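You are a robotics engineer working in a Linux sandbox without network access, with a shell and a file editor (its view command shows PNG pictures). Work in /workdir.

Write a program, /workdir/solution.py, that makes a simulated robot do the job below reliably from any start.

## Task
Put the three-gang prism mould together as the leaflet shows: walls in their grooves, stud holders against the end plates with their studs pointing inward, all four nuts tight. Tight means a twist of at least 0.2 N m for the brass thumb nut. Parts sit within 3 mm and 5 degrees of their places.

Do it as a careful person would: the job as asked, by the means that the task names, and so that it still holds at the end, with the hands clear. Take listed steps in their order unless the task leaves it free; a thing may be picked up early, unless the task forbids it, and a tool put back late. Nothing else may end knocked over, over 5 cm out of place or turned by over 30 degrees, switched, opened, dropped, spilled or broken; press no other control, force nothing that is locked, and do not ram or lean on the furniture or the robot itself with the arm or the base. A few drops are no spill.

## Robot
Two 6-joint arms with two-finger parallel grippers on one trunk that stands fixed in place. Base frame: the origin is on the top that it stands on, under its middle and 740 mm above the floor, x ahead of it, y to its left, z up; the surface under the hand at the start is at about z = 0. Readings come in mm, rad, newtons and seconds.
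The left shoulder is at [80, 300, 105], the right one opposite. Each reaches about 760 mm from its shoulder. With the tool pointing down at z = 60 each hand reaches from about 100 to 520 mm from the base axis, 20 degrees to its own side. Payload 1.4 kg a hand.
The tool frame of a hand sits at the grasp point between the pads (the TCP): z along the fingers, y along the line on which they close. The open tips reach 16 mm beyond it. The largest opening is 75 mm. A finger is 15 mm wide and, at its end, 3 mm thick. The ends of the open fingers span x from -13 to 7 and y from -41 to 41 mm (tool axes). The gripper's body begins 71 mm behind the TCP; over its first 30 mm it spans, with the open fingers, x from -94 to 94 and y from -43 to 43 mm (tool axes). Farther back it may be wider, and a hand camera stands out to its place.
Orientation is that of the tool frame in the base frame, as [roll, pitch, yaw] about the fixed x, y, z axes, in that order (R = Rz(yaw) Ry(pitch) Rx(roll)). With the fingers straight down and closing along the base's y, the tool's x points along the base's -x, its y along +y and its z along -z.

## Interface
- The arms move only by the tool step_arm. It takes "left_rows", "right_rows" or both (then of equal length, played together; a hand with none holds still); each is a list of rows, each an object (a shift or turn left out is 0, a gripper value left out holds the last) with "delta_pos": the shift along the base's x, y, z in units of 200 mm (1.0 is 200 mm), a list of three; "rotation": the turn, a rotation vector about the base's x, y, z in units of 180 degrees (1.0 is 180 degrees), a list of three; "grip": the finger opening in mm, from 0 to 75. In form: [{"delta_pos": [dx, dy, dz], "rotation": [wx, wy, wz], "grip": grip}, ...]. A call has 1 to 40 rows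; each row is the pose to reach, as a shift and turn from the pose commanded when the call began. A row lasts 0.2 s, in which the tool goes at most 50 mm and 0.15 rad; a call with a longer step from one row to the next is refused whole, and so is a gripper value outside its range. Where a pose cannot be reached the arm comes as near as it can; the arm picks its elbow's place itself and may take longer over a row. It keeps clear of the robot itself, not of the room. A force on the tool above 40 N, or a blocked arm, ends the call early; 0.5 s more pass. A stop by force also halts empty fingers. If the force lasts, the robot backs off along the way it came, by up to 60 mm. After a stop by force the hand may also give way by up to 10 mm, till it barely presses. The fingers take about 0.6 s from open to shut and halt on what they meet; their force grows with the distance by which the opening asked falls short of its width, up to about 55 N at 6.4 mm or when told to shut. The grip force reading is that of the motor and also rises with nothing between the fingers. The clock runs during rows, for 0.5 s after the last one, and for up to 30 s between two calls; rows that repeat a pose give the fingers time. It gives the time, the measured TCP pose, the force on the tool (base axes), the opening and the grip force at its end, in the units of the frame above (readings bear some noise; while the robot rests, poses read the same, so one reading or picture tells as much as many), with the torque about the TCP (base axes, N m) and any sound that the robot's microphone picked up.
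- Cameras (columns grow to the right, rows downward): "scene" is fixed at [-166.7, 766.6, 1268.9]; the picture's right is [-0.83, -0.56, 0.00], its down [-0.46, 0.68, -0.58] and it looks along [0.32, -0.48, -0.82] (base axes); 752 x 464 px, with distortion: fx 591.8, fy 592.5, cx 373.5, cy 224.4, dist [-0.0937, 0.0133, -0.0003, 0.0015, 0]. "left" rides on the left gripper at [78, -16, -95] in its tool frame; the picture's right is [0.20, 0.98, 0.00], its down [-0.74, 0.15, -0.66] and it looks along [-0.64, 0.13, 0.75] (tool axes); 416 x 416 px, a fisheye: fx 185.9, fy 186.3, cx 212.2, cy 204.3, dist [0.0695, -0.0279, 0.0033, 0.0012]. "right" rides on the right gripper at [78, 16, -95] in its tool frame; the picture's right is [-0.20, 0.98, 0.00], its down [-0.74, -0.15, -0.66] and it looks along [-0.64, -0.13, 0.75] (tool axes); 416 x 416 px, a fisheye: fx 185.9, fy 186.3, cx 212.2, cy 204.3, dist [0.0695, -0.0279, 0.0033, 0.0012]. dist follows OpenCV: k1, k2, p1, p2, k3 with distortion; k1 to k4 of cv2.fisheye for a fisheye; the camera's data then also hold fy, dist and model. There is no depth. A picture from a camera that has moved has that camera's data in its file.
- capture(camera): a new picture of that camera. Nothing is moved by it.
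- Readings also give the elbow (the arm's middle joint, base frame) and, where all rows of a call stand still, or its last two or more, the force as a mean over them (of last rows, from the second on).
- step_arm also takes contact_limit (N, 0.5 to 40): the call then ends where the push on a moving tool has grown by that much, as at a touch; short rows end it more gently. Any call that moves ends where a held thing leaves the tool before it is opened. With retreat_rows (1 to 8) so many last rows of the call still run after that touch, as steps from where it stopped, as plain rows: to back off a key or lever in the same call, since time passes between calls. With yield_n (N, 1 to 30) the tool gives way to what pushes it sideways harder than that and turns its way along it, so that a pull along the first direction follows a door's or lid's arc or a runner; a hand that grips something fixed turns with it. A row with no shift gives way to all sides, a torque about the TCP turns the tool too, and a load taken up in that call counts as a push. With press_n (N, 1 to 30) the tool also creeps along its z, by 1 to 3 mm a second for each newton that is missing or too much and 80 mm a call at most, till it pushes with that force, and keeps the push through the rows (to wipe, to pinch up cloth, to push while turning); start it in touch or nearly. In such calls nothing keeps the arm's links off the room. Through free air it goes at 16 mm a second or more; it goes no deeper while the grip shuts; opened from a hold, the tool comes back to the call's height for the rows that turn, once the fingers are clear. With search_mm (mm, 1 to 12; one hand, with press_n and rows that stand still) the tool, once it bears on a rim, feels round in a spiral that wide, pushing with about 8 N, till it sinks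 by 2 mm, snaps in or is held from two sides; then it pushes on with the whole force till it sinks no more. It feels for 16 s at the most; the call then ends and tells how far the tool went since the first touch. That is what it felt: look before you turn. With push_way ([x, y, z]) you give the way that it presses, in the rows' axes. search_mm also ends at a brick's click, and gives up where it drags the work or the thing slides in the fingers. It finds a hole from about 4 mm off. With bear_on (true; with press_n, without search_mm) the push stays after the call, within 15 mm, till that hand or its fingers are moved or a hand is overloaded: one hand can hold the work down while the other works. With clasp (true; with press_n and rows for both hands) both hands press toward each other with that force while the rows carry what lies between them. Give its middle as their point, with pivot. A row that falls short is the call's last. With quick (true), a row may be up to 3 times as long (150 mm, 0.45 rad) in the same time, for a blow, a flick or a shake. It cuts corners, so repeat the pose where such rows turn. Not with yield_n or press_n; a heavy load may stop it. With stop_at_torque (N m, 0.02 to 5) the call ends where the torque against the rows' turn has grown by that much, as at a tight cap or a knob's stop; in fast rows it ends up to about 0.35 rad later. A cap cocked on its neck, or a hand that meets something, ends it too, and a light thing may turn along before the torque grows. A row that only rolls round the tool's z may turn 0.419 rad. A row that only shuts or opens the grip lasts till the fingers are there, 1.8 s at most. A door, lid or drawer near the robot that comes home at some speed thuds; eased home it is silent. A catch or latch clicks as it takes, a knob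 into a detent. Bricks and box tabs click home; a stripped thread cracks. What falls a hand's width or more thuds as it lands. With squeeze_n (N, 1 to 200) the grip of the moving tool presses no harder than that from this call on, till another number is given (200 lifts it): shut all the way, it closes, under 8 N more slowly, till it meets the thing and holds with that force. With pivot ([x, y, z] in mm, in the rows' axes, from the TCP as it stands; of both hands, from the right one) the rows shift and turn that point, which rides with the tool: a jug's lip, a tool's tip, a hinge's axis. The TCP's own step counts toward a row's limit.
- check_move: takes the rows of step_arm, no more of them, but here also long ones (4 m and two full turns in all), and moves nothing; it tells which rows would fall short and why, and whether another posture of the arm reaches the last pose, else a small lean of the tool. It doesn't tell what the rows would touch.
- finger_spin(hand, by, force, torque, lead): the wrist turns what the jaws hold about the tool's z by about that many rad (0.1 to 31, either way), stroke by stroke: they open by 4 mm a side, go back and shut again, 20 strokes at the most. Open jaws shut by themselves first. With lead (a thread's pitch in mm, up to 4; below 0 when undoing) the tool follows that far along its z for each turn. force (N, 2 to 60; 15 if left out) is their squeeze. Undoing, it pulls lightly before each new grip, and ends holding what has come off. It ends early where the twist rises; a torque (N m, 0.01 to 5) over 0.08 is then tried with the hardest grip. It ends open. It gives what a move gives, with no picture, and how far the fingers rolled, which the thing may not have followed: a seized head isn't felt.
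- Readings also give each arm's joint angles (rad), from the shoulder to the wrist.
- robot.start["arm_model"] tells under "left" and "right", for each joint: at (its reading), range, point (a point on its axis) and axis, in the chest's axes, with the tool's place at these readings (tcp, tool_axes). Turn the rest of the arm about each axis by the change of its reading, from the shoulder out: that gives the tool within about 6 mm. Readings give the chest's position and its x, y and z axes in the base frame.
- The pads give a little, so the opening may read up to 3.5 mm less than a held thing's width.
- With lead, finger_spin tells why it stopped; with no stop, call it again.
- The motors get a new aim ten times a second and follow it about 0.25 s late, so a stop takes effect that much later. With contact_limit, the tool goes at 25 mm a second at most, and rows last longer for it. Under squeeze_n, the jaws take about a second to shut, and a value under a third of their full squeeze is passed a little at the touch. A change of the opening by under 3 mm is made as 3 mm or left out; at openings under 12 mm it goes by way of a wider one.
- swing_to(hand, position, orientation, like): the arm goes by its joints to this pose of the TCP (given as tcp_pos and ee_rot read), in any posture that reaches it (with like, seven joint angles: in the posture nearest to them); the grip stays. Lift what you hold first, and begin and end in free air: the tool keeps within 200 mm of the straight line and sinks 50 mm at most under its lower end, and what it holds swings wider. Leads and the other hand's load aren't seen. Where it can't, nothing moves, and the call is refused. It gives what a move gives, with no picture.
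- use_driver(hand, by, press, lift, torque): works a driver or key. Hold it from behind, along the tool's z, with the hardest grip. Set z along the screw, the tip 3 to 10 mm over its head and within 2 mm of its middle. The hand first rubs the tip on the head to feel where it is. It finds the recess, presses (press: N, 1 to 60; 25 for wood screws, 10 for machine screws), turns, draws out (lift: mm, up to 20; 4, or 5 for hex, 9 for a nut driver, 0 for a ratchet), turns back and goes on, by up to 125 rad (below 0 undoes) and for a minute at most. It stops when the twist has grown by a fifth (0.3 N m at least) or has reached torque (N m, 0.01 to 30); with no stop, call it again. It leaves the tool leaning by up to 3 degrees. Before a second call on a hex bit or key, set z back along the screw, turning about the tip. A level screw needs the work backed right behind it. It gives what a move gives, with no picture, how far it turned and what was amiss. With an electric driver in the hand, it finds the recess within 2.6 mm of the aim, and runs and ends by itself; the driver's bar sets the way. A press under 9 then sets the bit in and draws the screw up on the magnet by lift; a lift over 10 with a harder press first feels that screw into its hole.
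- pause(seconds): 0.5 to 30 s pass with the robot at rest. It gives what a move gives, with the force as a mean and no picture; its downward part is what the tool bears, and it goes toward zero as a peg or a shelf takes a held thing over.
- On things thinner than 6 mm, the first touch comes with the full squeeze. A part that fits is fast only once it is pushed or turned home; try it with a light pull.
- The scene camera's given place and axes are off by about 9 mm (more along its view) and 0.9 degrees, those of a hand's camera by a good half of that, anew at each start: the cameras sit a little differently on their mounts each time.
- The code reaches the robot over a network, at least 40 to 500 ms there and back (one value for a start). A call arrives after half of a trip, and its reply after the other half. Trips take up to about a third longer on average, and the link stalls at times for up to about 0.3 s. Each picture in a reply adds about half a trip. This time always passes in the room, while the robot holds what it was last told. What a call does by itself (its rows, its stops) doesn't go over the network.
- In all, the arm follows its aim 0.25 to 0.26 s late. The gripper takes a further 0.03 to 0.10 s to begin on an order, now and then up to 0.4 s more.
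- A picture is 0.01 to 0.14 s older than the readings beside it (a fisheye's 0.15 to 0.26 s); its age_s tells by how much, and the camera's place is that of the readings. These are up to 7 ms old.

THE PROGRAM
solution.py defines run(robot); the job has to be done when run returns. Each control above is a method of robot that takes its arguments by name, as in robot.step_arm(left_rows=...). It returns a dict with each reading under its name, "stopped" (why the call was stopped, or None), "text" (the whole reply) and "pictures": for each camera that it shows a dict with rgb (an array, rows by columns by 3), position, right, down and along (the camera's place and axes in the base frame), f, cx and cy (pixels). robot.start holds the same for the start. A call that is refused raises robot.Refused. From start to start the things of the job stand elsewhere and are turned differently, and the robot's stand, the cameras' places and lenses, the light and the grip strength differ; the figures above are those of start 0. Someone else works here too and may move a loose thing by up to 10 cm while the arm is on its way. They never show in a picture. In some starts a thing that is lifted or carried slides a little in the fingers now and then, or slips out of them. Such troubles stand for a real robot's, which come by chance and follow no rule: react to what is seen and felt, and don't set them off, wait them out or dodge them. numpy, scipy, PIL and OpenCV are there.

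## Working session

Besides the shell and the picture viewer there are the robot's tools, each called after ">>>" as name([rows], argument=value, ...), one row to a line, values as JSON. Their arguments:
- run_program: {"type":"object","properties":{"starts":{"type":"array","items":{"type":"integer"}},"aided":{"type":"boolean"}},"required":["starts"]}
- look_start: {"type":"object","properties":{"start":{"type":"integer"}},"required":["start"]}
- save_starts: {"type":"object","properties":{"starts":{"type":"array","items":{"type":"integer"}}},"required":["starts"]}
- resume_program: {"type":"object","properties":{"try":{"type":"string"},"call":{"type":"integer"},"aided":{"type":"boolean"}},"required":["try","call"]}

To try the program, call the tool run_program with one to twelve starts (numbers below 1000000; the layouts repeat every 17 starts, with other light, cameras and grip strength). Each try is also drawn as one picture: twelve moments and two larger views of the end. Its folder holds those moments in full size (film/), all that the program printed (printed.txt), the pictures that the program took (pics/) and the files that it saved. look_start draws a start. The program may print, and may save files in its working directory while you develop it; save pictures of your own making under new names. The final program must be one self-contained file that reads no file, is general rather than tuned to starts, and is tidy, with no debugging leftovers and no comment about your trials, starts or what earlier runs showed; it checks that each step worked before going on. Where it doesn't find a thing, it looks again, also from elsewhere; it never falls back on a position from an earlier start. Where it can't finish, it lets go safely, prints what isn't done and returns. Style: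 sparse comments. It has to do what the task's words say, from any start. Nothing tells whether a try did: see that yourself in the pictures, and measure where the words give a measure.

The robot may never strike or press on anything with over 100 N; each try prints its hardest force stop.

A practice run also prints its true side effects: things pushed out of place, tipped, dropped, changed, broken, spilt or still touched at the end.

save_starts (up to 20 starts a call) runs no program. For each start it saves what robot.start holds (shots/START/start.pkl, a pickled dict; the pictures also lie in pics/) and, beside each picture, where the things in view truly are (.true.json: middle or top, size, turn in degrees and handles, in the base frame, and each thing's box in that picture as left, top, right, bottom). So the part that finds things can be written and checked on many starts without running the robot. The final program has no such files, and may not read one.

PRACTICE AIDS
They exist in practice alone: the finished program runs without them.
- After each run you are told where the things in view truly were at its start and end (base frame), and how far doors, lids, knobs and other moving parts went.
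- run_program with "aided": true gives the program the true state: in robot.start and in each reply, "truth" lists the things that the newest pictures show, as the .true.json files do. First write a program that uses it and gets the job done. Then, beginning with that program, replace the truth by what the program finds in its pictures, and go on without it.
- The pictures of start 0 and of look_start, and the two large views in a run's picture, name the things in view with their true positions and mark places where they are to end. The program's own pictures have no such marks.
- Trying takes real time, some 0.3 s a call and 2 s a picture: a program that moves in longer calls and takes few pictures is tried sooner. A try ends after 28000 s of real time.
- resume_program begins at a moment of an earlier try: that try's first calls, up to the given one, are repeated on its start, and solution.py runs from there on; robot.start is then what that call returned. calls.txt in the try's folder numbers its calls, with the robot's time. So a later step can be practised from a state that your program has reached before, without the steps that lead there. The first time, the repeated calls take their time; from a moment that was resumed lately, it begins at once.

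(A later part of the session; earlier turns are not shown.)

```bash
cd /workdir; cat src/a_geometry.py src/b_shapes.py
```

```text
from itertools import islice, product

import cv2
import numpy as np
from scipy.spatial import ConvexHull, cKDTree
from scipy.spatial.transform import Rotation

X, Y, Z = np.eye(3)
DEG = np.pi / 180


# ---------------------------------------------------------------- geometry

def unit(v):
    return v / (np.linalg.norm(v, axis=-1, keepdims=True) + 1e-12)


def ramp(value, low, high):
    return np.clip((value - low) / (high - low), 0, 1)


def rot(vec):
    return Rotation.from_rotvec(vec).as_matrix()


def rotvec(R):
    return Rotation.from_matrix(R).as_rotvec()


def frame(pos=(0, 0, 0), turn=(0, 0, 0)):
    """A 4x4 pose from a position and a rotation vector or matrix."""
    T = np.eye(4)
    T[:3, :3] = turn if np.ndim(turn) == 2 else rot(np.array(turn, float))
    T[:3, 3] = pos
    return T


def flat_pose(x, y, z, yaw):
    return frame((x, y, z), Z * yaw)


def inv(T):
    return frame(-T[:3, :3].T @ T[:3, 3], T[:3, :3].T)


def apply(T, points):
    """Points moved by a pose, or by each pose of a batch."""
    points = np.asarray(points, float)
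    origin = T[..., :3, 3] if points.ndim == 1 or T.ndim == 2 else T[..., None, :3, 3]
    return points @ np.swapaxes(T[..., :3, :3], -1, -2) + origin


def shifted(T, d):
    T = np.array(T)
    T[..., :3, 3] += d
    return T


def turned(T, point, vec):
    """T turned about a point."""
    return frame(point, vec) @ frame(-np.asarray(point, float)) @ T


def nudged(T, d):
    """T shifted by d[:3] and turned about its own origin by d[3:], in the outer axes."""
    return frame(T[:3, 3] + d[:3], rot(d[3:]) @ T[:3, :3])


def gap(A, B):
    """The nudge that takes A to B."""
    return np.r_[B[:3, 3] - A[:3, 3], rotvec(B[:3, :3] @ A[:3, :3].T)]


def blend(A, B, t):
    return nudged(A, gap(A, B) * t)


def yaw_of(T):
    return np.arctan2(T[1, 0], T[0, 0])


def wrap(a, period=2 * np.pi):
    return (a + period / 2) % period - period / 2


def turn_angle(a, b, axis):
    """The angle about the axis that takes a towards b."""
    a = a - (a @ axis)[..., None] * axis
    b = b - (b @ axis)[..., None] * axis
    return np.arctan2(np.cross(a, b) @ axis, np.sum(a * b, -1))


def axis_turns(axis, angles):
    K = np.cross(np.eye(3), axis)
    a = np.asarray(angles)[..., None, None]
    return np.eye(3) + np.sin(a) * K + (1 - np.cos(a)) * (K @ K)


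class Chain:
    """Kinematics of one arm: a turntable, three parallel pitch joints, a yaw and a roll joint."""

    def __init__(self, model, chest):
        self.used = [i for i, a in enumerate(model["axis"]) if np.any(a)]
        pick = lambda key: np.array(model[key], float)[self.used]
        self.at, self.range = pick("at"), pick("range")
        self.axis = unit(pick("axis")) @ chest[:3, :3].T
        self.point = apply(chest, pick("point"))
        u, _, vt = np.linalg.svd(np.array(model["tool_axes"]).T)
        self.tool = chest @ frame(model["tcp"], u @ vt)
        a, p = self.axis, self.point
        self.wrist = p[5] + a[5] * ((p[4] - p[5]) @ a[5])
        self.straight = self.at[2] - turn_angle(p[2] - p[1], p[3] - p[2], a[1])

    def links(self, q):
        """The motion of each link from the model's posture; q may be a batch."""
        q = np.asarray(q, float)
        T = np.broadcast_to(np.eye(4), q.shape[:-1] + (4, 4))
        out = []
        for j in range(6):
            S = np.zeros_like(T)
            S[..., :3, :3] = axis_turns(self.axis[j], q[..., j] - self.at[j])
            S[..., :3, 3] = self.point[j] - S[..., :3, :3] @ self.point[j]
            S[..., 3, 3] = 1
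            T = T @ S
            out.append(T)
        return out

    def forward(self, q):
        return self.links(q)[-1] @ self.tool

    def joints(self, q):
        """Points on the joints' axes, and the axes."""
        links = self.links(q)
        points = [L[..., :3, :3] @ p + L[..., :3, 3] for L, p in zip(links, self.point)]
        axes = [L[..., :3, :3] @ a for L, a in zip(links, self.axis)]
        return np.stack(points, -2), np.stack(axes, -2)

    def jacobian(self, q):
        points, axes = self.joints(q)
        return np.vstack([np.cross(axes, self.forward(q)[:3, 3] - points).T, axes.T])

    def inverse(self, T):
        """Joint angles for a batch of poses, and the room left to full stretch (mm) and to the stops (rad)."""
        a, p = self.axis, self.point
        M = T @ inv(self.tool)
        R = M[..., :3, :3]
        wrist = R @ self.wrist + M[..., :3, 3]
        d1 = turn_angle(self.wrist - p[0], wrist - p[0], a[0])
        back = axis_turns(a[0], -d1)
        R = back @ R
        wrist = (back @ (wrist - p[0])[..., None])[..., 0] + p[0]
        roll = R @ a[5]
        side = np.sign(np.cross(a[4], a[5]) @ a[1])
        d5 = side * (np.arcsin(np.clip(roll @ a[1], -1, 1)) - np.arcsin(a[5] @ a[1]))
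        R5 = axis_turns(a[4], d5)
        pitch = turn_angle(R5 @ a[5], roll, a[1])
        Rp = axis_turns(a[1], pitch)
        d6 = turn_angle(a[4], np.swapaxes(Rp @ R5, -1, -2) @ R @ a[4], a[5])
        reach = wrist - Rp @ (self.wrist - p[3]) - p[1]
        upper, fore = p[2] - p[1], p[3] - p[2]
        l1, l2, r = np.linalg.norm(upper), np.linalg.norm(fore), np.linalg.norm(reach, axis=-1)
        bend0 = turn_angle(upper, fore, a[1])
        d3 = np.sign(bend0) * np.arccos(np.clip((r * r - l1 * l1 - l2 * l2) / (2 * l1 * l2), -1, 1)) - bend0
        d2 = turn_angle(upper + axis_turns(a[1], d3) @ fore, reach, a[1])
        q = self.at + np.stack([d1, d2, d3, pitch - d2 - d3, d5, d6], -1)
        middle = self.range.mean(1)
        q = middle + wrap(q - middle)
        return q, l1 + l2 - r, np.minimum(q - self.range[:, 0], self.range[:, 1] - q).min(-1)


# ---------------------------------------------------------------- shapes of the parts (mm)

PLATE, HEIGHT, BAR = 10.0, 40.0, 10.0
STUD_X, STUD_Y, STUD_TOP = 95.0, 50.0, 68.0
GROOVES = (-75.0, -25.0, 25.0, 75.0)
BAYS = (-50.0, 0.0, 50.0)


class Shape:
    """Edge samples for fitting to pictures, and boxes that stand for the solid."""

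    def __init__(self, spacing=3.0):
        self.spacing = spacing
        self.samples = np.zeros((0, 4, 3))
        self.tags = np.zeros(0, "U8")
        self.weights = np.zeros(0)
        self.rods = []
        self.boxes = np.zeros((0, 2, 3))

    def add(self, tag, weight, *columns):
        rows = np.stack(np.broadcast_arrays(*columns), 1).astype(float)
        self.weights = np.r_[self.weights, [weight] * len(rows)]
        self.samples = np.concatenate([self.samples, rows])
        self.tags = np.concatenate([self.tags, [tag] * len(rows)])

    def edge(self, a, b, face, other, tag):
        a, b = np.array(a, float), np.array(b, float)
        length = np.linalg.norm(b - a)
        n = max(1, int(round((length - 2) / self.spacing)))
        t = 0.5 + (np.arange(n) - (n - 1) / 2) * max(length - 2, 0) / n / length
        bevel = 0.15 * (face + other) * (tag != "finger")
        self.add(tag, np.clip(np.sqrt(20 / n), 0.5, 2), a + t[:, None] * (b - a) - bevel, unit(b - a), face, other)

    def ring(self, centre, radius, face, tag, outward=True):
        n = max(10, int(2 * np.pi * radius / self.spacing))
        u = unit(np.cross(face, (0.3, 0.5, 0.7)))
        radial = axis_turns(face, np.arange(n) * 2 * np.pi / n) @ u
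        self.add(tag, 1 if outward else 2, centre + radius * radial, np.cross(face, radial), face, radial if outward else face)

    def prism(self, outline, low, high):
        """An upright prism over a counter-clockwise outline."""
        corners = np.c_[np.array(outline, float), np.zeros(len(outline))]
        along = unit(np.roll(corners, -1, 0) - corners)
        sides = np.cross(along, Z)
        for i, a in enumerate(corners):
            b = corners[(i + 1) % len(corners)]
            self.edge(a + high * Z, b + high * Z, Z, sides[i], "top")
            self.edge(a + low * Z, b + low * Z, -Z, sides[i], "foot")
            if np.cross(along[i - 1], along[i])[2] > 0.9:
                self.edge(a + low * Z, a + high * Z, sides[i - 1], sides[i], "upright")

    def box(self, low, high):
        self.boxes = np.concatenate([self.boxes, [[low, high]]])

    def block(self, x, y, low, high):
        self.prism([(-x, -y), (x, -y), (x, y), (-x, y)], low, high)
        self.box((-x, -y, low), (x, y, high))

    def rod(self, a, b, radius, tag="rod"):
        self.rods.append((np.array(a, float), np.array(b, float), radius, tag))

    def edges_from(self, eye):
        """Points, tangents, tags and weights of the edges that face an eye given in the shape's frame."""
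        P, tangent, face, other = np.moveaxis(self.samples, 1, 0)
        sight = unit(eye - P)
        facing = np.maximum(np.sum(face * sight, 1), np.sum(other * sight, 1))
        weights = self.weights * np.clip(facing / 0.3, 0, 1) * np.where(self.tags == "foot", 0.6, 1)
        parts = [[column[facing > 0.05] for column in (P, tangent, self.tags, weights)]]
        for a, b, radius, tag in self.rods:
            axis = unit(b - a)
            out = (eye - a) - axis * ((eye - a) @ axis)
            c = radius / max(np.linalg.norm(out), radius * 1.001)
            n = max(2, int(np.linalg.norm(b - a) / self.spacing))
            line = a + ((np.arange(n) + 0.5) / n)[:, None] * (b - a)
            for s in (-1, 1):
                rim = radius * (c * unit(out) + s * np.sqrt(1 - c * c) * np.cross(axis, unit(out)))
                parts.append((line + rim, np.tile(axis, (n, 1)), np.array([tag] * n), np.full(n, min(1, 1.5 * np.sqrt(1 - c * c)))))
        return [np.concatenate(column) for column in zip(*parts)]


def rounded(x, y, radius):
    return [((x - radius) * sx + radius * np.cos(a), (y - radius) * sy + radius * np.sin(a))
            for k, (sx, sy) in enumerate([(1, 1), (-1, 1), (-1, -1), (1, -1)])
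            for a in (k + np.linspace(0, 1, 4)) * np.pi / 2]


def make_shapes():
    """Every long part lies along its x; a part's origin is the middle of its foot."""
    base = Shape(4.0)
    base.prism(rounded(125, 100, 8), 0, PLATE)
    base.box((-123, -98, 0), (123, 98, PLATE))
    for x in (-STUD_X, STUD_X):
        for y in (-STUD_Y, STUD_Y):
            base.rod((x, y, PLATE + 1), (x, y, STUD_TOP - 2), 3.0)
            base.box((x - 2, y - 2, PLATE), (x + 2, y + 2, STUD_TOP))

    end = Shape()
    notches = [c for g in GROOVES[::-1] for c in ((g + 5.5, 7), (g + 5.5, 3), (g - 5.5, 3), (g - 5.5, 7))]
    end.prism([(-88, -7), (88, -7), (88, 7)] + notches + [(-88, 7)], 0, HEIGHT)
    end.box((-88, -7, 0), (88, 3, HEIGHT))
    limits = [-88] + [g + s for g in GROOVES for s in (-5.5, 5.5)] + [88]
    for a, b in zip(limits[::2], limits[1::2]):
        end.box((a, 2, 0), (b, 7, HEIGHT))

    bar = Shape()
    bar.block(88, 15, 0, BAR)
    for x in (-STUD_Y, STUD_Y):
        end.ring(np.array((x, 0, HEIGHT)), 3.3, Z, "hole", outward=False)
        bar.ring(np.array((x, 0, BAR)), 3.3, Z, "hole", outward=False)

    wall = Shape()
    wall.block(91.5, 5, 0, HEIGHT)

    holder = Shape(2.0)
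    holder.block(19.5, 4, 0, 39)
    holder.rod((0, 5, 19.5), (0, 18, 19.5), 3.0)
    holder.box((-2, 4, 17.5), (2, 19, 21.5))

    nut = Shape(2.0)
    nut.ring(16 * Z, 13, Z, "top")
    nut.ring(5.3 * Z, 13, -Z, "foot")
    nut.ring(16 * Z, 2.9, Z, "hole", outward=False)
    nut.rod(6 * Z, 15 * Z, 13, "upright")
    nut.box((-11.5, -5.5, 0), (11.5, 5.5, 16))
    nut.box((-5.5, -11.5, 0), (5.5, 11.5, 16))
    nut.box((-9, -9, 0), (9, 9, 16))

    rack = Shape(4.0)
    rack.block(64, 90, 0, 8)
    for slot in (-60, 0, 60):
        for y in (slot - 7.5, slot + 7.5):
            rack.prism([(-60, y - 3), (60, y - 3), (60, y + 3), (-60, y + 3)], 8, 16)
            rack.box((-60, y - 3, 8), (60, y + 3, 16))

    leaflet = Shape(10.0)
    leaflet.block(210, 150, -3, 0)
    leaflet.box((-210, -150, -90), (210, 150, 0))
    leaflet.box((-210, -90, -175), (210, 30, 0))
    return dict(base=base, end=end, wall=wall, holder=holder, bar=bar, nut=nut, rack=rack, leaflet=leaflet)


SHAPES = make_shapes()
BARE_HOLDER = Shape()
BARE_HOLDER.box(*SHAPES["holder"].boxes[0])


def blocked(points, eye, boxes):
    """Which points the boxes hide from the eye."""
    d = (eye - points)[:, None]
    d = np.where(np.abs(d) < 1e-9, 1e-9, d)
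    a = (boxes[:, 0] + 0.25 - points[:, None]) / d
    b = (boxes[:, 1] - 0.25 - points[:, None]) / d
    enter, leave = np.minimum(a, b).max(-1), np.maximum(a, b).min(-1)
    return ((enter < leave) & (leave > 0) & (enter < 1)).any(1)


# The hand, in the tool's frame. A finger's points are (x, thickness from its pad, z).
FINGER_OUTLINE = [(-46.6, 1.7, -30.6), (-16.8, 0, 4), (-5.1, 0, 16.4), (4.8, 0, 16.4),
                  (6.2, 2.1, 16.4), (6.2, 7.1, -11.3), (6.6, 23.1, -50.8)]
FINGER_HULLS = [[(x, t, z) for x, z, thick in levels for t in (0, thick)] for levels in (
    [(6.5, 16.5, 2.3), (-5.2, 16.5, 2.3), (-17, 4, 4), (6.5, -11.3, 7.3), (-30, -11.3, 6)],
    [(6.5, -11.3, 7.3), (-30, -11.3, 6), (7, -51, 25), (7, -72, 25), (-68, -58, 20), (-68, -72, 20)])]
RAIL = [(x, y, z) for x in (-94, 4) for y in (-45, 45) for z in (-58, -95)]


def finger_points(points, side, opening):
    points = np.array(points, float)
    return np.c_[points[:, 0], side * (points[:, 1] + opening / 2), points[:, 2]]


def finger_shape(opening):
    shape = Shape(2.0)
    for side in (-1, 1):
        corners = finger_points(FINGER_OUTLINE, side, opening)
        for a, b in zip(corners, corners[1:]):
            shape.edge(a, b, X, X, "finger")
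    return shape
```

```bash
cd /workdir; cat src/c_view.py
```

```text
# ---------------------------------------------------------------- pictures and edge fitting

def sample(image, uv):
    flat = uv.reshape(-1, 2).astype(np.float32)
    pad = -len(flat) % 512
    grid = np.concatenate([flat, np.zeros((pad, 2), np.float32)]).reshape(-1, 512, 2)
    values = cv2.remap(image, grid, None, cv2.INTER_LINEAR, borderMode=cv2.BORDER_REPLICATE)
    return values.reshape((-1,) + image.shape[2:])[:len(flat)].reshape(uv.shape[:-1] + image.shape[2:])


class View:
    """A picture with its lens, its pose and a mask of the pixels that show the room."""

    def __init__(self, picture):
        self.rgb = np.asarray(picture["rgb"])
        self.fisheye = picture.get("model") == "fisheye"
        self.focal = np.array([picture["f"], picture.get("fy", picture["f"])])
        self.centre = np.array([picture["cx"], picture["cy"]])
        self.dist = np.array(picture.get("dist", np.zeros(5)), float)
        u, _, vt = np.linalg.svd(np.stack([picture["right"], picture["down"], picture["along"]], 1))
        self.pose = frame(picture["position"], u @ vt)
        h, w = self.rgb.shape[:2]
        self.mask = np.zeros((h, w), np.uint8)
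        self.mask[3:-3, 3:-3] = 1
        if self.fisheye:
            v, u = np.mgrid[:h, :w]
            self.mask &= np.hypot(u - self.centre[0], v - self.centre[1]) < 1.13 * self.focal[0]
        self.clear, self.open, self.hand = self.mask, self.mask, []
        self.image = self.rgb.astype(np.float32)
        self.fields, self.colours = {}, {}

    def project(self, P):
        """Pixels of points given in the camera's frame."""
        x, y, z, k = P[..., 0], P[..., 1], P[..., 2], self.dist
        if self.fisheye:
            r = np.hypot(x, y) + 1e-9
            angle = np.minimum(np.arctan2(r, z), 1.6)
            t = angle * angle
            scale = angle * (1 + t * (k[0] + t * (k[1] + t * (k[2] + t * k[3])))) / r
            return np.stack([x * scale, y * scale], -1) * self.focal + self.centre
        a, b = np.clip(x / np.maximum(z, 1), -1.2, 1.2), np.clip(y / np.maximum(z, 1), -1.2, 1.2)
        t = a * a + b * b
        scale = 1 + t * (k[0] + t * (k[1] + t * k[4]))
        return np.stack([a * scale + 2 * k[2] * a * b + k[3] * (t + 2 * a * a),
                         b * scale + 2 * k[3] * a * b + k[2] * (t + 2 * b * b)], -1) * self.focal + self.centre

    def pixels(self, points):
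        return self.project(apply(inv(self.pose), points))

    def rays(self, uv):
        """Unit directions, in the camera's frame, of pixels."""
        uv = np.asarray(uv, float)
        guess = (uv - self.centre) / self.focal
        for _ in range(8):
            r = np.linalg.norm(guess, axis=-1, keepdims=True) + 1e-9
            ray = np.concatenate([guess * np.sin(r) / r, np.cos(r)] if self.fisheye else [guess, np.ones_like(r)], -1)
            guess = guess + (uv - self.project(100 * ray)) / self.focal
        return unit(ray)

    def shows(self, uv, mask):
        h, w = mask.shape
        u, v = np.rint(uv[..., 0]).astype(int), np.rint(uv[..., 1]).astype(int)
        return mask[np.clip(v, 0, h - 1), np.clip(u, 0, w - 1)] > 0

    def sees(self, points):
        """Which points lie in the picture and not behind the hand."""
        P = apply(inv(self.pose), points)
        uv = self.project(P)
        seen = self.shows(uv, self.mask) & (P[:, 2] > 0)
        for planes in self.hand:
            doubt = np.flatnonzero(seen & ~self.shows(uv, self.clear))
            rate = P[doubt] @ planes[:, :3].T
            t = (1.2 - planes[:, 3]) / np.where(np.abs(rate) < 1e-9, 1e-9, rate)
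            enter, leave = np.where(rate < 0, t, 0).max(1), np.where(rate < 0, 1, t).min(1)
            seen[doubt] = enter > np.minimum(leave, 1)
        return seen

    def field(self, blur):
        """Thinned edges as vectors at twice their angle, spread by a blur."""
        if not self.fields:
            image = cv2.GaussianBlur(self.image, (0, 0), 0.8)
            gx, gy = [steps(cv2.Sobel(image, -1, dx, 1 - dx, scale=1 / 8), image) for dx in (1, 0)]
            xx, xy, yy = np.sum(gx * gx, -1), np.sum(gx * gy, -1), np.sum(gy * gy, -1)
            level = cv2.blur(image.mean(-1), (9, 9)) / 100 + 0.2
            strength, angle = np.sqrt(np.hypot(xx - yy, 2 * xy) / level), np.arctan2(2 * xy, xx - yy)
            grid = np.stack(np.meshgrid(*[np.arange(n, dtype=np.float32) for n in strength.shape[::-1]]), -1)
            across = np.stack([np.cos(angle / 2), np.sin(angle / 2)], -1)
            ridge = np.maximum(*[cv2.remap(strength, grid + s * across, None, cv2.INTER_LINEAR) for s in (-1, 1)]) <= strength
            self.fields[0] = (clearness(strength) * ridge * self.mask)[..., None] * np.stack([np.cos(angle), np.sin(angle)], -1)
        if blur not in self.fields:
            self.fields[blur] = cv2.GaussianBlur(self.fields[0], (0, 0), blur) * (2.5 * blur)
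        return self.fields[blur]

    def colour(self, material):
        """From 0 to 1, how well each pixel shows this material."""
        if not self.colours:
            r, g, b = np.moveaxis(np.log(cv2.GaussianBlur(self.image, (0, 0), 0.8) + 6), -1, 0)
            lit = self.mask > 0
            warm, yellow = r - b, g - 0.46 * r - 0.54 * b
            warm, yellow = warm - np.percentile(warm[lit], 15), yellow - np.median(yellow[lit])
            grey, top = ramp(warm, 0.48, 0.22) * ramp(warm, -0.4, -0.2), np.median(np.r_[warm[lit & (warm > 0.3)], 0.6])
            self.colours = dict(steel=grey, blue=ramp(warm, -0.2, -0.45), brass=ramp(yellow, 0.09, 0.2) * ramp(warm, 0.3, 0.5),
                                wood=ramp(warm - top, 0.03, 0.2), white=grey * ramp(g - np.median(g[lit]), 0.15, 0.45))
        return self.colours[material].astype(np.float32)

    def match(self, blur, uv, normal):
        """How well the picture shows edges with these normals at these pixels: about 1 on a clear edge."""
        found = sample(self.field(blur), uv)
        return np.minimum(found[..., 0] * (normal[..., 0] ** 2 - normal[..., 1] ** 2) + found[..., 1] * 2 * normal[..., 0] * normal[..., 1], 1)


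def steps(change, colour):
    """A change of colour, weighted so that a change of tint counts more than one of light."""
    light = change.mean(-1, keepdims=True)
    return np.concatenate([light, 1.15 * (change - light * colour / (colour.mean(-1, keepdims=True) + 5))], -1)


def clearness(strength):
    return strength ** 2 / (strength ** 2 + 4.0 ** 2)


class Edges:
    """The edges of some parts as a view should show them, and the steps in colour found across them."""
    STEP = 0.5

    def __init__(self, view, parts, others, pivot):
        eye = view.pose[:3, 3]
        columns = []
        for shape, T in parts:
            P, tangent, tags, weight = shape.edges_from(apply(inv(T), eye))
            columns.append((apply(T, P), tangent @ T[:3, :3].T, tags, weight))
        P, tangent, tags, weight = [np.concatenate(c) for c in zip(*columns)]
        keep = view.sees(P)
        for shape, T in list(parts) + list(others):
            if len(shape.boxes):
                keep[keep] = ~blocked(apply(inv(T), P[keep]), apply(inv(T), eye), shape.boxes)
        P, tangent, tags = P[keep], tangent[keep], tags[keep]
        uv = view.pixels(P)
        slope = np.stack([view.pixels(P + 0.01 * e) - uv for e in (X, Y, Z)], -1) / 0.01
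        along = np.einsum("nij,nj->ni", slope, tangent)
        stretch = np.linalg.norm(along, axis=1)
        along = unit(along)
        normal = along[:, ::-1] * (1, -1)
        self.view, self.points, self.tags, self.uv, self.normal, self.stretch = view, P, tags, uv, normal, stretch
        self.motion = np.concatenate([slope, np.cross((P - pivot)[:, None], slope)], -1)
        self.jacobian = np.einsum("ni,nij->nj", normal, self.motion)
        self.offsets = np.arange(-5, 5.01, self.STEP)
        if not len(P):
            self.strength = np.zeros((0, len(self.offsets)))
            self.weight = np.zeros(0)
            return
        line = uv[:, None] + self.offsets[:, None] * normal[:, None]
        spread = np.clip(stretch, 0.7, 1.5)[:, None, None] * along[:, None]
        spread[tags == "hole"] *= 0.5
        profile = sum(sample(view.image, line + s * spread) for s in (-1, 0, 1)) / 3
        profile = cv2.GaussianBlur(profile, (7, 1), 1.0)
        change = steps(np.gradient(profile, self.STEP, axis=1), profile)
        level = np.sqrt(profile.mean(-1).mean(-1, keepdims=True) / 100 + 0.2)
        self.strength = np.linalg.norm(change, axis=-1) / level * view.shows(line, view.mask)
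        self.weight = weight[keep] * np.clip(stretch * 1.2, 0.05, 1) * self.apart()

    def apart(self):
        """Low for samples that run too close beside another edge to be told from it."""
        _, near = cKDTree(self.uv).query(self.uv, [k + 1 for k in range(min(14, len(self.uv)))])
        d = self.uv[near] - self.uv[:, None]
        across = np.abs(np.sum(d * self.normal[:, None], -1))
        beside = np.sum(d * d, -1) - across ** 2 < (2.2 * np.maximum(self.stretch, 0.5)[:, None]) ** 2
        beside &= (np.abs(np.sum(self.normal[near] * self.normal[:, None], -1)) > 0.8) & (across > 0.45)
        nearest = np.where(beside, across, 9).min(1)
        return np.clip((nearest - 1.5) / 2.5, 0.1, 1)

    def peaks(self, count=4):
        """Offsets and strengths of the strongest steps across each sample."""
        s = self.strength
        mid, left, right = s[:, 1:-1], s[:, :-2], s[:, 2:]
        height = np.where((mid >= left) & (mid > right) & (left > 0) & (right > 0), mid, 0)
        place = self.offsets[1:-1] + self.STEP * 0.5 * (left - right) / np.minimum(left - 2 * mid + right, -1e-6)
        best = np.argsort(-height, 1)[:, :count]
        return np.take_along_axis(place, best, 1), np.take_along_axis(height, best, 1)


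def search(edges, spread, rng):
    """Distinct nudges from a normal prior, best first, that lay the edges on those of their pictures."""
    n = spread.shape[1]
    total = sum(e.weight.sum() for e in edges)
    picks = [(e, rng.choice(len(e.uv), 1 + int(160 * e.weight.sum() / total), p=e.weight / e.weight.sum())) for e in edges if len(e.uv)]
    J = np.concatenate([e.jacobian[i] for e, i in picks]) @ spread
    metric = J.T @ J / len(J)

    def score(tries, blur):
        found = [e.view.match(blur, e.uv[i] + (tries @ (e.motion[i] @ spread).reshape(-1, n).T).reshape(len(tries), -1, 2), e.normal[i])
                 for e, i in picks]
        return np.concatenate(found, 1).mean(1) - 0.005 * np.sum(tries * tries, 1)

    size = np.sqrt(np.trace(metric))
    blurs = [b for b in (6.0, 3.5, 2.0) if b < size / 2.2] + [1.2, 1.2, 1.2]
    kept = rng.normal(size=(int(np.clip(150 * size, 400, 2500)), n)) * 1.2
    kept = kept[np.argsort(-score(kept, blurs[0]))[:40]]
    for blur, count in zip(blurs, np.geomspace(36, 12, len(blurs)).astype(int)):
        stride = np.linalg.cholesky(np.linalg.inv(metric * n / (1.3 * blur) ** 2 + 3 * np.eye(n)))
        tries = kept[:, None] + (rng.normal(size=(len(kept), 24, n)) * np.linspace(0, 1.5, 24)[:, None]) @ stride.T
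        scores = score(tries.reshape(-1, n), blur).reshape(len(kept), -1)
        kept = tries[np.arange(len(kept)), scores.argmax(1)][np.argsort(-scores.max(1))[:count]]
    distinct = []
    for u in kept:
        if all((u - v) @ metric @ (u - v) > 1.0 for v in distinct):
            distinct.append(u)
    return [spread @ u for u in distinct]


class Fit:
    """Moves parts as one body, within a prior given as a 6 x n square root of a covariance, onto a picture's edges."""

    def __init__(self, views, parts, spread, pivot, others=(), seek=3):
        self.pivot, self.spread = np.array(pivot, float), spread
        self.look = lambda: [Edges(v, [(s, self.moved(T)) for s, T in parts], others, self.pivot + self.nudge[:3]) for v in views]
        self.nudge = np.zeros(6)
        self.support = self.seen = 0.0
        self.merit = -1.0
        self.info = np.zeros((6, 6))
        self.edges = self.look()
        if sum(len(e.uv) for e in self.edges) < 8:
            return
        best = dict(vars(self))
        for self.nudge in search(self.edges, spread, np.random.default_rng(0))[:seek] if seek else [self.nudge]:
            if self.settle() and self.merit > best["merit"]:
                best = dict(vars(self))
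            if best["support"] > 0.9:
                break
        vars(self).update(best)

    def settle(self):
        for widths in ((1.6, 1.3, 1.1), (1.0, 0.8, 0.7)):
            self.edges = self.look()
            if sum(len(e.uv) for e in self.edges) < 8:
                return False
            self.refine(widths)
        return True

    def moved(self, T):
        centre = frame(self.pivot)
        return nudged(centre, self.nudge) @ inv(centre) @ T

    def refine(self, widths):
        edges = [e for e in self.edges if len(e.uv)]
        J = np.concatenate([e.jacobian for e in edges])
        weight = np.concatenate([e.weight for e in edges])
        place, height = [np.concatenate(c) for c in zip(*[e.peaks() for e in edges])]
        rows, step = np.arange(len(J)), np.zeros(6)
        A = J @ self.spread
        now = np.linalg.lstsq(self.spread, self.nudge, rcond=None)[0]
        for width in np.repeat(widths, 2):
            miss = place - (J @ step)[:, None]
            trust = clearness(height) / (1 + (miss / width) ** 2) ** 2
            best = np.argmax(trust * (0.5 + height / (height.max(1, keepdims=True) + 1e-6)), 1)
            w = weight * trust[rows, best] / 0.8 ** 2
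            u = np.linalg.solve(A.T @ (w[:, None] * A) + np.eye(len(now)), A.T @ (w * place[rows, best]) - now)
            step = self.spread @ u
        self.nudge = np.r_[self.nudge[:3] + step[:3], rotvec(rot(step[3:]) @ rot(self.nudge[3:]))]
        self.info = J.T @ (w[:, None] * J)
        self.miss = miss[rows, best]
        self.hit = (np.abs(self.miss) < 1.0) * np.clip(height[rows, best] / 2.0 - 0.5, 0, 1)
        self.tags = np.concatenate([e.tags for e in edges])
        self.points = np.concatenate([e.points for e in edges])
        self.weight = weight
        self.seen = weight.sum()
        self.support = weight @ self.hit / self.seen
        self.merit = weight @ (self.hit * clearness(height[rows, best]) * (1 - self.miss ** 2 / 2)) / self.seen - 0.005 * np.sum((now + u) ** 2)


def prior(shift, turn):
    """Independent standard deviations in mm and degrees, each one number or three."""
    sigma = np.r_[np.ones(3) * shift, np.ones(3) * turn * DEG]
    return np.diag(sigma)[:, sigma > 0]


def about(spread, pivot, other):
    """A prior about one pivot as one about another."""
    return np.vstack([spread[:3] + np.cross(spread[3:].T, np.subtract(other, pivot)).T, spread[3:]])


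def joined(*spreads):
    """The prior of the sum of independent nudges."""
    values, vectors = np.linalg.eigh(sum(s @ s.T for s in spreads))
    return (vectors * np.sqrt(np.maximum(values, 0)))[:, values > 1e-10]


def mask_hand(view, mount, opening):
    """Takes the hand's own fingers and body out of the view's mask, and notes how far off they are."""
    hulls = [finger_points(h, side, opening) for h in FINGER_HULLS for side in (-1, 1)] + [np.array(RAIL, float)]
    hulls.append(np.array([(x, y, z) for x in (-75, -12) for y in (-30, 30) for z in (-90, -200)], float))
    hidden = np.zeros_like(view.mask)
    for corners in hulls:
        corners = apply(inv(mount), corners)
        t = np.linspace(0, 1, 4)[:, None, None, None]
        uv = view.project((corners[:, None] * t + corners * (1 - t)).reshape(-1, 3))
        cv2.fillConvexPoly(hidden, cv2.convexHull(np.rint(uv).astype(np.int32)), 1)
        view.hand.append(ConvexHull(corners).equations)
    view.clear = view.mask & (1 - cv2.dilate(hidden, cv2.getStructuringElement(cv2.MORPH_ELLIPSE, (7, 7))))
```

```bash
cd /workdir; cat src/cc_hunt.py src/d_arm.py
```

```text
# ---------------------------------------------------------------- looking for parts all over a picture

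COLOURS = dict(base="steel", end="steel", wall="steel", holder="brass", nut="brass", bar="blue", rack="wood", leaflet="white")
COUNTS = dict(rack=1, end=2, wall=4, holder=6, bar=2, nut=4)
# Turns about its x (degrees) in which a part can lie on a flat top, the usual one first.
RESTS = dict(base=(0,), rack=(0,), leaflet=(60,), end=(0, 90, -90), wall=(0, 90), bar=(0, 90), holder=(0, 90, -48), nut=(0, 90))


def middle_of(kind):
    return np.array((0, 0, SHAPES[kind].boxes[0, 1, 2] / 2))


def corners_of(kind):
    return np.array([c for box in SHAPES[kind].boxes for c in product(*box.T)])


def tinted(kind, T):
    """For a batch of poses, points that show the part's own colour: steel mirrors the table on all but its upper face."""
    shape, middle = SHAPES[kind], middle_of(kind)
    points = 0.65 * (shape.samples[np.linspace(0, len(shape.samples) - 1, 24).astype(int), 0] - middle)
    if kind in ("end", "wall"):
        up = T[..., None, 2, :3]
        points = np.where(np.abs(up) == np.abs(up).max(-1, keepdims=True), np.sign(up) * (90, 5, HEIGHT / 2), points * (1.3, 0.5, 1))
    return apply(T, middle + points)


def rivals(kind, T):
    """The kinds and poses that look much like this one."""
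    centre = frame(middle_of(kind))
    flips = [T, T @ centre @ frame(turn=Z * np.pi) @ inv(centre)]
    if kind in ("end", "wall"):
        return [("wall", T)] + [("end", flip) for flip in flips]
    return [(kind, flip) for flip in flips[:2 if kind == "holder" and abs(T[2, 1]) < 0.4 else 1]]


def hidden(points, view, things):
    """Which points these things hide from the view."""
    return np.any([blocked(apply(inv(T), points), apply(inv(T), view.pose[:3, 3]), shape.boxes) for shape, T in things]
                  + [np.zeros(len(points), bool)], 0)


def share(view, material, points, covers, unseen=1.0):
    """How far those of the points that are in sight show this material."""
    points = points[view.sees(points) & ~hidden(points, view, covers)]
    return sample(view.colour(material), view.pixels(points)).mean() if len(points) > 1 else unseen


def blot(view, mask, centres, radii):
    """Clears from the mask what these balls cover."""
    P = apply(inv(view.pose), centres)
    distance = np.linalg.norm(P, axis=1)
    for uv, radius, far, ahead in zip(view.project(P), np.broadcast_to(radii, len(P)), distance, P[:, 2] > 0):
        if ahead and far > 1.3 * radius:
            cv2.circle(mask, tuple(int(c) for c in uv), int(1.05 * view.focal[0] * np.arcsin(radius / far) + 1), 0, -1)
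    return mask


class Hunt:
    """Searches one view for the poses of one kind of part. A state is x, y, lift, yaw, pitch and roll of the part's middle."""

    def __init__(self, view, kind, floor, rng):
        self.view, self.kind, self.floor, self.rng = view, kind, floor, rng
        shape, self.middle = SHAPES[kind], middle_of(kind)
        picks = np.searchsorted(np.cumsum(shape.weights), (np.arange(90) + 0.5) / 90 * shape.weights.sum())
        self.samples = shape.samples[picks].astype(np.float32)
        self.corners = shape.samples[:, 0][ConvexHull(shape.samples[:, 0]).vertices] - self.middle
        self.corners = np.vstack([self.corners] + [rod[1] - self.middle for rod in shape.rods])
        self.size = np.linalg.norm(self.corners, axis=1).max()
        self.colour = view.colour(COLOURS[kind])

    def poses(self, states):
        x, y, lift, yaw, pitch, roll = states.T
        T = np.tile(np.eye(4), (len(states), 1, 1))
        T[:, :3, :3] = axis_turns(Z, yaw) @ axis_turns(Y, pitch) @ axis_turns(X, roll)
        z = self.floor(states[:, :2]) + np.abs(lift) - (T[:, 2, :3] @ self.corners.T).min(1)
        T[:, :3, 3] = np.c_[x, y, z] - T[:, :3, :3] @ self.middle
        return T

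    def score(self, states, blur):
        view = self.view
        T = self.poses(states)
        M = (inv(view.pose) @ T).astype(np.float32)
        P = apply(M, self.samples[:, 0])
        tangent, face, other = [self.samples[:, i] @ np.swapaxes(M[:, :3, :3], 1, 2) for i in (1, 2, 3)]
        sight, uv = -unit(P), view.project(P)
        along = view.project(P + tangent) - uv
        weight = np.clip(np.maximum(np.sum(face * sight, -1), np.sum(other * sight, -1)) / 0.3, 0, 1)
        weight *= np.minimum(np.linalg.norm(along, axis=-1) * np.linalg.norm(P, axis=-1) / view.focal[0], 1) * np.where(face @ view.pose[2, :3] < -0.5, 0.4, 1)
        seen = view.shows(uv, view.open)
        edges = np.sum(weight * seen * view.match(blur, uv, unit(along)[..., ::-1] * (1, -1)), 1) / (np.sum(weight * (0.4 + 0.6 * seen), 1) + 1)
        uv = view.pixels(tinted(self.kind, T))
        seen = view.shows(uv, view.open)
        colour = np.sum(seen * sample(cv2.GaussianBlur(self.colour, (0, 0), blur / 2), uv), 1) / np.sum(0.4 + 0.6 * seen, 1)
        return (edges + 0.15) * (0.25 + colour)

    def seeds(self, count, fresh, rests, wobble):
        """Random states under pixels of the part's colour."""
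        view, rng = self.view, self.rng
        chance = self.colour * fresh
        chance = (chance / (cv2.blur(self.colour, (31, 31)) + 0.05) if self.size < 100 else chance).ravel().astype(float)
        if chance.sum() < 5:
            return np.zeros((0, 6))
        v, u = np.unravel_index(rng.choice(len(chance), count, p=chance / chance.sum()), fresh.shape)
        states = np.zeros((count, 6))
        states[:, 3] = rng.uniform(-np.pi, np.pi, count)
        states[:, [2, 4, 5]] = rng.normal(size=(count, 3)) * wobble
        states[:, 5] += rng.choice(RESTS[self.kind][:rests], count) * DEG
        rays, eye = view.rays(np.c_[u, v]) @ view.pose[:3, :3].T, view.pose[:3, 3]
        under = lambda z: (eye + rays * ((z - eye[2]) / np.minimum(rays[:, 2], -0.01))[:, None])[:, :2]
        states[:, :2] = under(20)
        height = tinted(self.kind, self.poses(states))[np.arange(count), rng.integers(0, 24, count), 2]
        states[:, :2] = under(height if self.size < 100 else apply(self.poses(states), self.middle)[:, 2])
        if self.kind == "leaflet":
            states[:, 3] = np.arctan2(states[:, 1], states[:, 0]) - np.pi / 2 + rng.normal(0, 0.3, count)
        ahead, aside = (220, 330) if self.kind == "base" else (420, 400) if self.kind == "leaflet" else (600, 800)
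        return states[(rays[:, 2] < -0.1) & (np.abs(states[:, 0] - 360) < ahead) & (np.abs(states[:, 1]) < aside)]

    def best(self, states, scores, count, apart):
        """The best states, no two of them alike."""
        order = np.argsort(-scores)[:12 * count]
        marks = apply(self.poses(states[order]), [self.middle, self.middle + self.size * X, self.middle + self.size * Z / 3])
        free, kept = np.ones(len(order), bool), []
        while free.any() and len(kept) < count:
            i = np.argmax(free)
            kept.append(order[i])
            free &= np.linalg.norm(marks - marks[i], axis=-1).max(1) > apart
        return states[kept], scores[kept]

    def run(self, fresh, rests=1, wobble=(0, 0, 0), count=2500):
        """Likely poses with their scores, in the first so many rests, give or take a wobble in lift, pitch and roll."""
        states = self.seeds(count, fresh, rests, wobble)
        if not len(states):
            return []
        pixel = np.median(np.linalg.norm(np.c_[states[:, :2], 0 * states[:, 0]] - self.view.pose[:3, 3], axis=1)) / self.view.focal[0]
        blurs = [b for b in (8.0, 4.0) if b * pixel < self.size / 6] + [2.5, 2.5, 1.5, 1.5, 1.2]
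        free = np.r_[1, 1, wobble[0] / 10, 1.5 / self.size, np.sign(wobble[1:]) / (self.size, np.ptp(self.corners[:, 1:], axis=0).max() / 2)]
        scores = self.score(states, blurs[0])
        for blur, keep in zip(blurs, np.geomspace(50, 14, len(blurs)).astype(int)):
            states, _ = self.best(states, scores, keep, 0.5 * self.size)
            steps = self.rng.normal(size=(len(states), 20, 6)) * free * blur * pixel * np.linspace(0, 1.3, 20)[:, None]
            slide = self.rng.normal(size=steps.shape[:2]) * np.linspace(0, 0.03 * blur * self.size, 20)
            steps[..., :2] += slide[..., None] * np.c_[np.cos(states[:, 3]), np.sin(states[:, 3])][:, None]
            tries = states[:, None] + steps
            scores = self.score(tries.reshape(-1, 6), blur).reshape(len(states), -1)
            states, scores = tries[np.arange(len(states)), scores.argmax(1)], scores.max(1)
        states, scores = self.best(states, scores, 12, 0.25 * self.size)
        return list(zip(scores, self.poses(states)))


# ---------------------------------------------------------------- one arm

DOWN = np.diag([-1.0, 1.0, -1.0])
STIFFNESS = np.array([80.0, 80.0, 80.0, 10.0, 10.0, 10.0])
FRICTION = np.array([6, 11, 10, 7, 7, 7]) / 1000
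# Joint offsets (rad), give of the four loaded joints (rad per N m) and shift of the arm's foot (mm).
ERROR_MEAN = np.r_[np.zeros(6), 0.0015, 0.008, 0.011, 0.015, np.zeros(3)]
ERROR_SPREAD = np.r_[0.02, 0.02, 0.03, 0.045, 0.035, 0.035, 0.002, 0.004, 0.008, 0.01, 8, 5, 6]


class Trouble(Exception):
    """A step did not work out."""


class Blocked(Trouble):
    """A move was not begun, for want of room."""


def camera_mount(name):
    side = 1 if name == "right" else -1
    along = unit(np.array([-0.643, -0.133 * side, 0.7545]))
    right = np.array([-0.203 * side, 0.979, 0])
    right = unit(right - along * (along @ right))
    return frame((78, 16 * side, -95), np.stack([right, np.cross(along, right), along], 1))


class Arm:
    """Moves an arm by its joints, and corrects its readings by a model of its errors that pictures teach."""

    def __init__(self, robot, name):
        self.robot, self.name = robot, name
        self.side = 1 if name == "left" else -1
        chest = frame(robot.start["chest position"], np.array(robot.start["chest axes"], float).T)
        self.chain = Chain(robot.start["arm_model"][name], chest)
        self.error = ERROR_MEAN.copy()
        self.mount = camera_mount(name)
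        self.take(None, None)
        self.view = None
        self.opening = 75.0
        self.home = self.chain.inverse(frame(self.chain.point[0] * (1, 1, 0), Z * self.side * 0.7) @ frame((138, 0, 180), rot(-0.55 * Y) @ DOWN))[0]
        self.parked = True
        self.note(robot.start)
        self.aim = self.q.copy()

    def note(self, reply):
        read = lambda key: reply[self.name + key]
        pose = frame(read("_tcp_pos"), Rotation.from_euler("xyz", read("_ee_rot")).as_matrix())
        q = np.array(read("_joint angles"), float)[self.chain.used]
        trust = np.repeat((0.0007 / 0.15, 0.0007 / 0.001), 3)
        J = trust[:, None] * self.chain.jacobian(q)
        self.q = q + np.linalg.solve(J.T @ J + np.eye(6), J.T @ (trust * gap(self.chain.forward(q), pose)))
        self.width, self.force = read("_gripper_width"), np.array(read("_contact_force"), float)
        self.reply = reply

    def call(self, control, **arguments):
        try:
            self.note(getattr(self.robot, control)(**arguments))
        except self.robot.Refused as refusal:
            raise Trouble("the %s arm refused a move (%s)" % (self.name, refusal))

    def torques(self, q, own=True):
        """Gravity's torque on each joint (N m) from the load and, if asked, the arm's own weight."""
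        points, axes = self.chain.joints(q)
        tool = self.chain.forward(q)
        weights = [(apply(tool, self.load[1]), self.load[0], 6)]
        if own:
            weights += [(points[..., 1:3, :].mean(-2), 1.2, 2), (points[..., 2:4, :].mean(-2), 1.0, 3), (points[..., 3, :], 0.45, 4),
                        (apply(tool, (-44, 0, -166)), 0.4, 5), (apply(tool, (-35, 0, -100)), 0.9, 6)]
        return sum(np.sum(axes * np.cross(at[..., None, :] - points, -0.00981 * mass * Z), -1) * (np.arange(6) < borne)
                   for at, mass, borne in weights)

    def bend(self, q):
        return self.error[:6] + np.r_[0, self.error[6:10], 0] * self.torques(q)

    def pose(self, q=None):
        """Where the tool truly is at these readings of the joints."""
        q = self.q if q is None else q
        return shifted(self.chain.forward(q + self.bend(q)), self.error[10:])

    def error_slope(self, q):
        J = self.chain.jacobian(q + self.bend(q))
        return np.hstack([J, (J * self.torques(q))[:, 1:5], np.eye(6)[:, :3]])

    def solve(self, T):
        """Joint readings for a batch of tool poses, and the room (rad) that is left to the joints' stops."""
        true, stretch, _ = self.chain.inverse(shifted(T, -self.error[10:]))
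        q = true - self.bend(true - self.bend(true))
        low, high = self.chain.range.T
        low = np.maximum(low, np.where(np.arange(6) == 2, self.chain.straight + 0.2, low))
        room = np.minimum(q - low, high - q).min(-1)
        return q, np.where(stretch > 1, room, stretch / 200 - 0.2)

    def bones(self, q):
        """Points along the turntable, the upper arm, the forearm (eight each) and the wrist."""
        points = np.moveaxis(self.chain.joints(q)[0] + self.error[10:], -2, 0)
        return np.concatenate([np.linspace(a, b, n, axis=-2) for a, b, n in zip(points, points[1:], (8, 8, 8, 3))], -2)

    def body(self):
        """Balls that cover the arm and its hand."""
        bones, hand = self.bones(self.q), hand_balls(self.name, self.opening)
        return np.vstack([bones, apply(self.pose(), hand[:, :3])]), np.r_[np.full(len(bones), 48), hand[:, 3] + 6]

    def aim_for(self, q):
        """The command under which the joints come to these readings with the load."""
        return q - self.torques(q, own=False) / STIFFNESS

    def drag(self, q):
        """How far the joints trail their command by friction."""
        return FRICTION + 0.15 * np.abs(self.aim_for(q) - q)

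    def strides(self, path):
        """The length of each step of a path: its shift in mm, or a like measure of its turn."""
        steps = np.diff(self.chain.forward(path), axis=0)
        return np.maximum(np.linalg.norm(steps[:, :3, 3], axis=1), 219 * np.linalg.norm(steps[:, :3, :3], axis=(1, 2)))

    def play(self, aims, grip=None, **options):
        """Commands these joint angles, one to a row; False if the arm fell short or met the torque it was to stop at."""
        if grip is not None:
            self.opening = grip
        knots = np.vstack([self.aim, np.clip(np.atleast_2d(aims), *(self.chain.range + (0.01, -0.01)).T)])
        counts = 1 + (self.strides(knots) / (128 if options.get("quick") else 43)).astype(int)
        aims = np.vstack([np.linspace(a, b, count + 1)[1:] for a, b, count in zip(knots, knots[1:], counts)])
        while len(aims):
            start = self.chain.forward(self.aim)
            steps = np.array([gap(start, T) for T in self.chain.forward(aims[:40])])
            for step, before in zip(steps[1:, 3:], steps[:, 3:]):
                step -= 2 * np.pi * unit(step) * (np.linalg.norm(step - before) > np.pi)
            rows = [dict(delta_pos=list(d[:3] / 200), rotation=list(d[3:] / np.pi)) for d in steps]
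            if grip is not None:
                rows[0]["grip"] = float(grip)
            self.call("step_arm", **{self.name + "_rows": rows}, **options)
            self.aim, aims = aims[len(steps) - 1], aims[len(steps):]
            stopped = self.reply["stopped"]
            if stopped or "out of reach" in self.reply["text"]:
                self.anchor(self.aim_for(self.q))
                if stopped and "stop_at_torque" not in options:
                    raise Trouble(stopped)
                return False
        return True

    def glide(self, aims, speed=200.0, rest=0, **options):
        """Commands a path through these joint angles that starts and ends gently (speed in mm/s)."""
        knots = np.vstack([self.aim, aims])
        t = np.linspace(0, len(knots) - 1, 20 * len(knots))
        path = np.stack([np.interp(t, np.arange(len(knots)), column) for column in knots.T], 1)
        length = np.r_[0, np.cumsum(self.strides(path) + 1e-9)]
        count = int(np.ceil(length[-1] / (0.2 * speed))) + (2 if length[-1] > 0.2 * speed else 0)
        pace = np.minimum(1, np.minimum(np.arange(count) + 0.6, np.arange(count)[::-1] + 0.6) / 2)
        marks = np.cumsum(pace) / pace.sum() * length[-1]
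        rows = np.stack([np.interp(marks, length, column) for column in path.T], 1)
        return self.play(np.vstack([rows] + [rows[-1]] * rest), **options)

    def anchor(self, aim):
        """Gives an absolute command, after a call that has moved the command by itself."""
        self.aim = np.clip(aim, *(self.chain.range + (0.01, -0.01)).T)
        T = self.chain.forward(self.aim)
        self.call("swing_to", hand=self.name, position=list(T[:3, 3]), like=list(self.reply[self.name + "_joint angles"]),
                  orientation=list(Rotation.from_matrix(T[:3, :3]).as_euler("xyz")))

    def press(self, aims, force):
        """Commands these joint angles while pushing down, and then rests on what it has met."""
        self.play(aims, press_n=force, push_way=[0, 0, -1])
        self.anchor(self.q)

    def grip(self, opening, squeeze=200):
        self.play(self.aim, opening, squeeze_n=squeeze)

    def take(self, part, held):
        """Notes what the hand carries, and its pose in the tool's frame."""
        self.part, self.held, self.taken = part, held, held
        self.load = (KINDS[part.kind].mass, apply(held, middle_of(part.kind))) if part else (0.0, np.zeros(3))

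    def look(self):
        view = View(self.robot.capture(camera=self.name)["pictures"][self.name])
        view.pose = self.pose() @ self.mount
        mask_hand(view, self.mount, self.width)
        self.view = view
        return view
```

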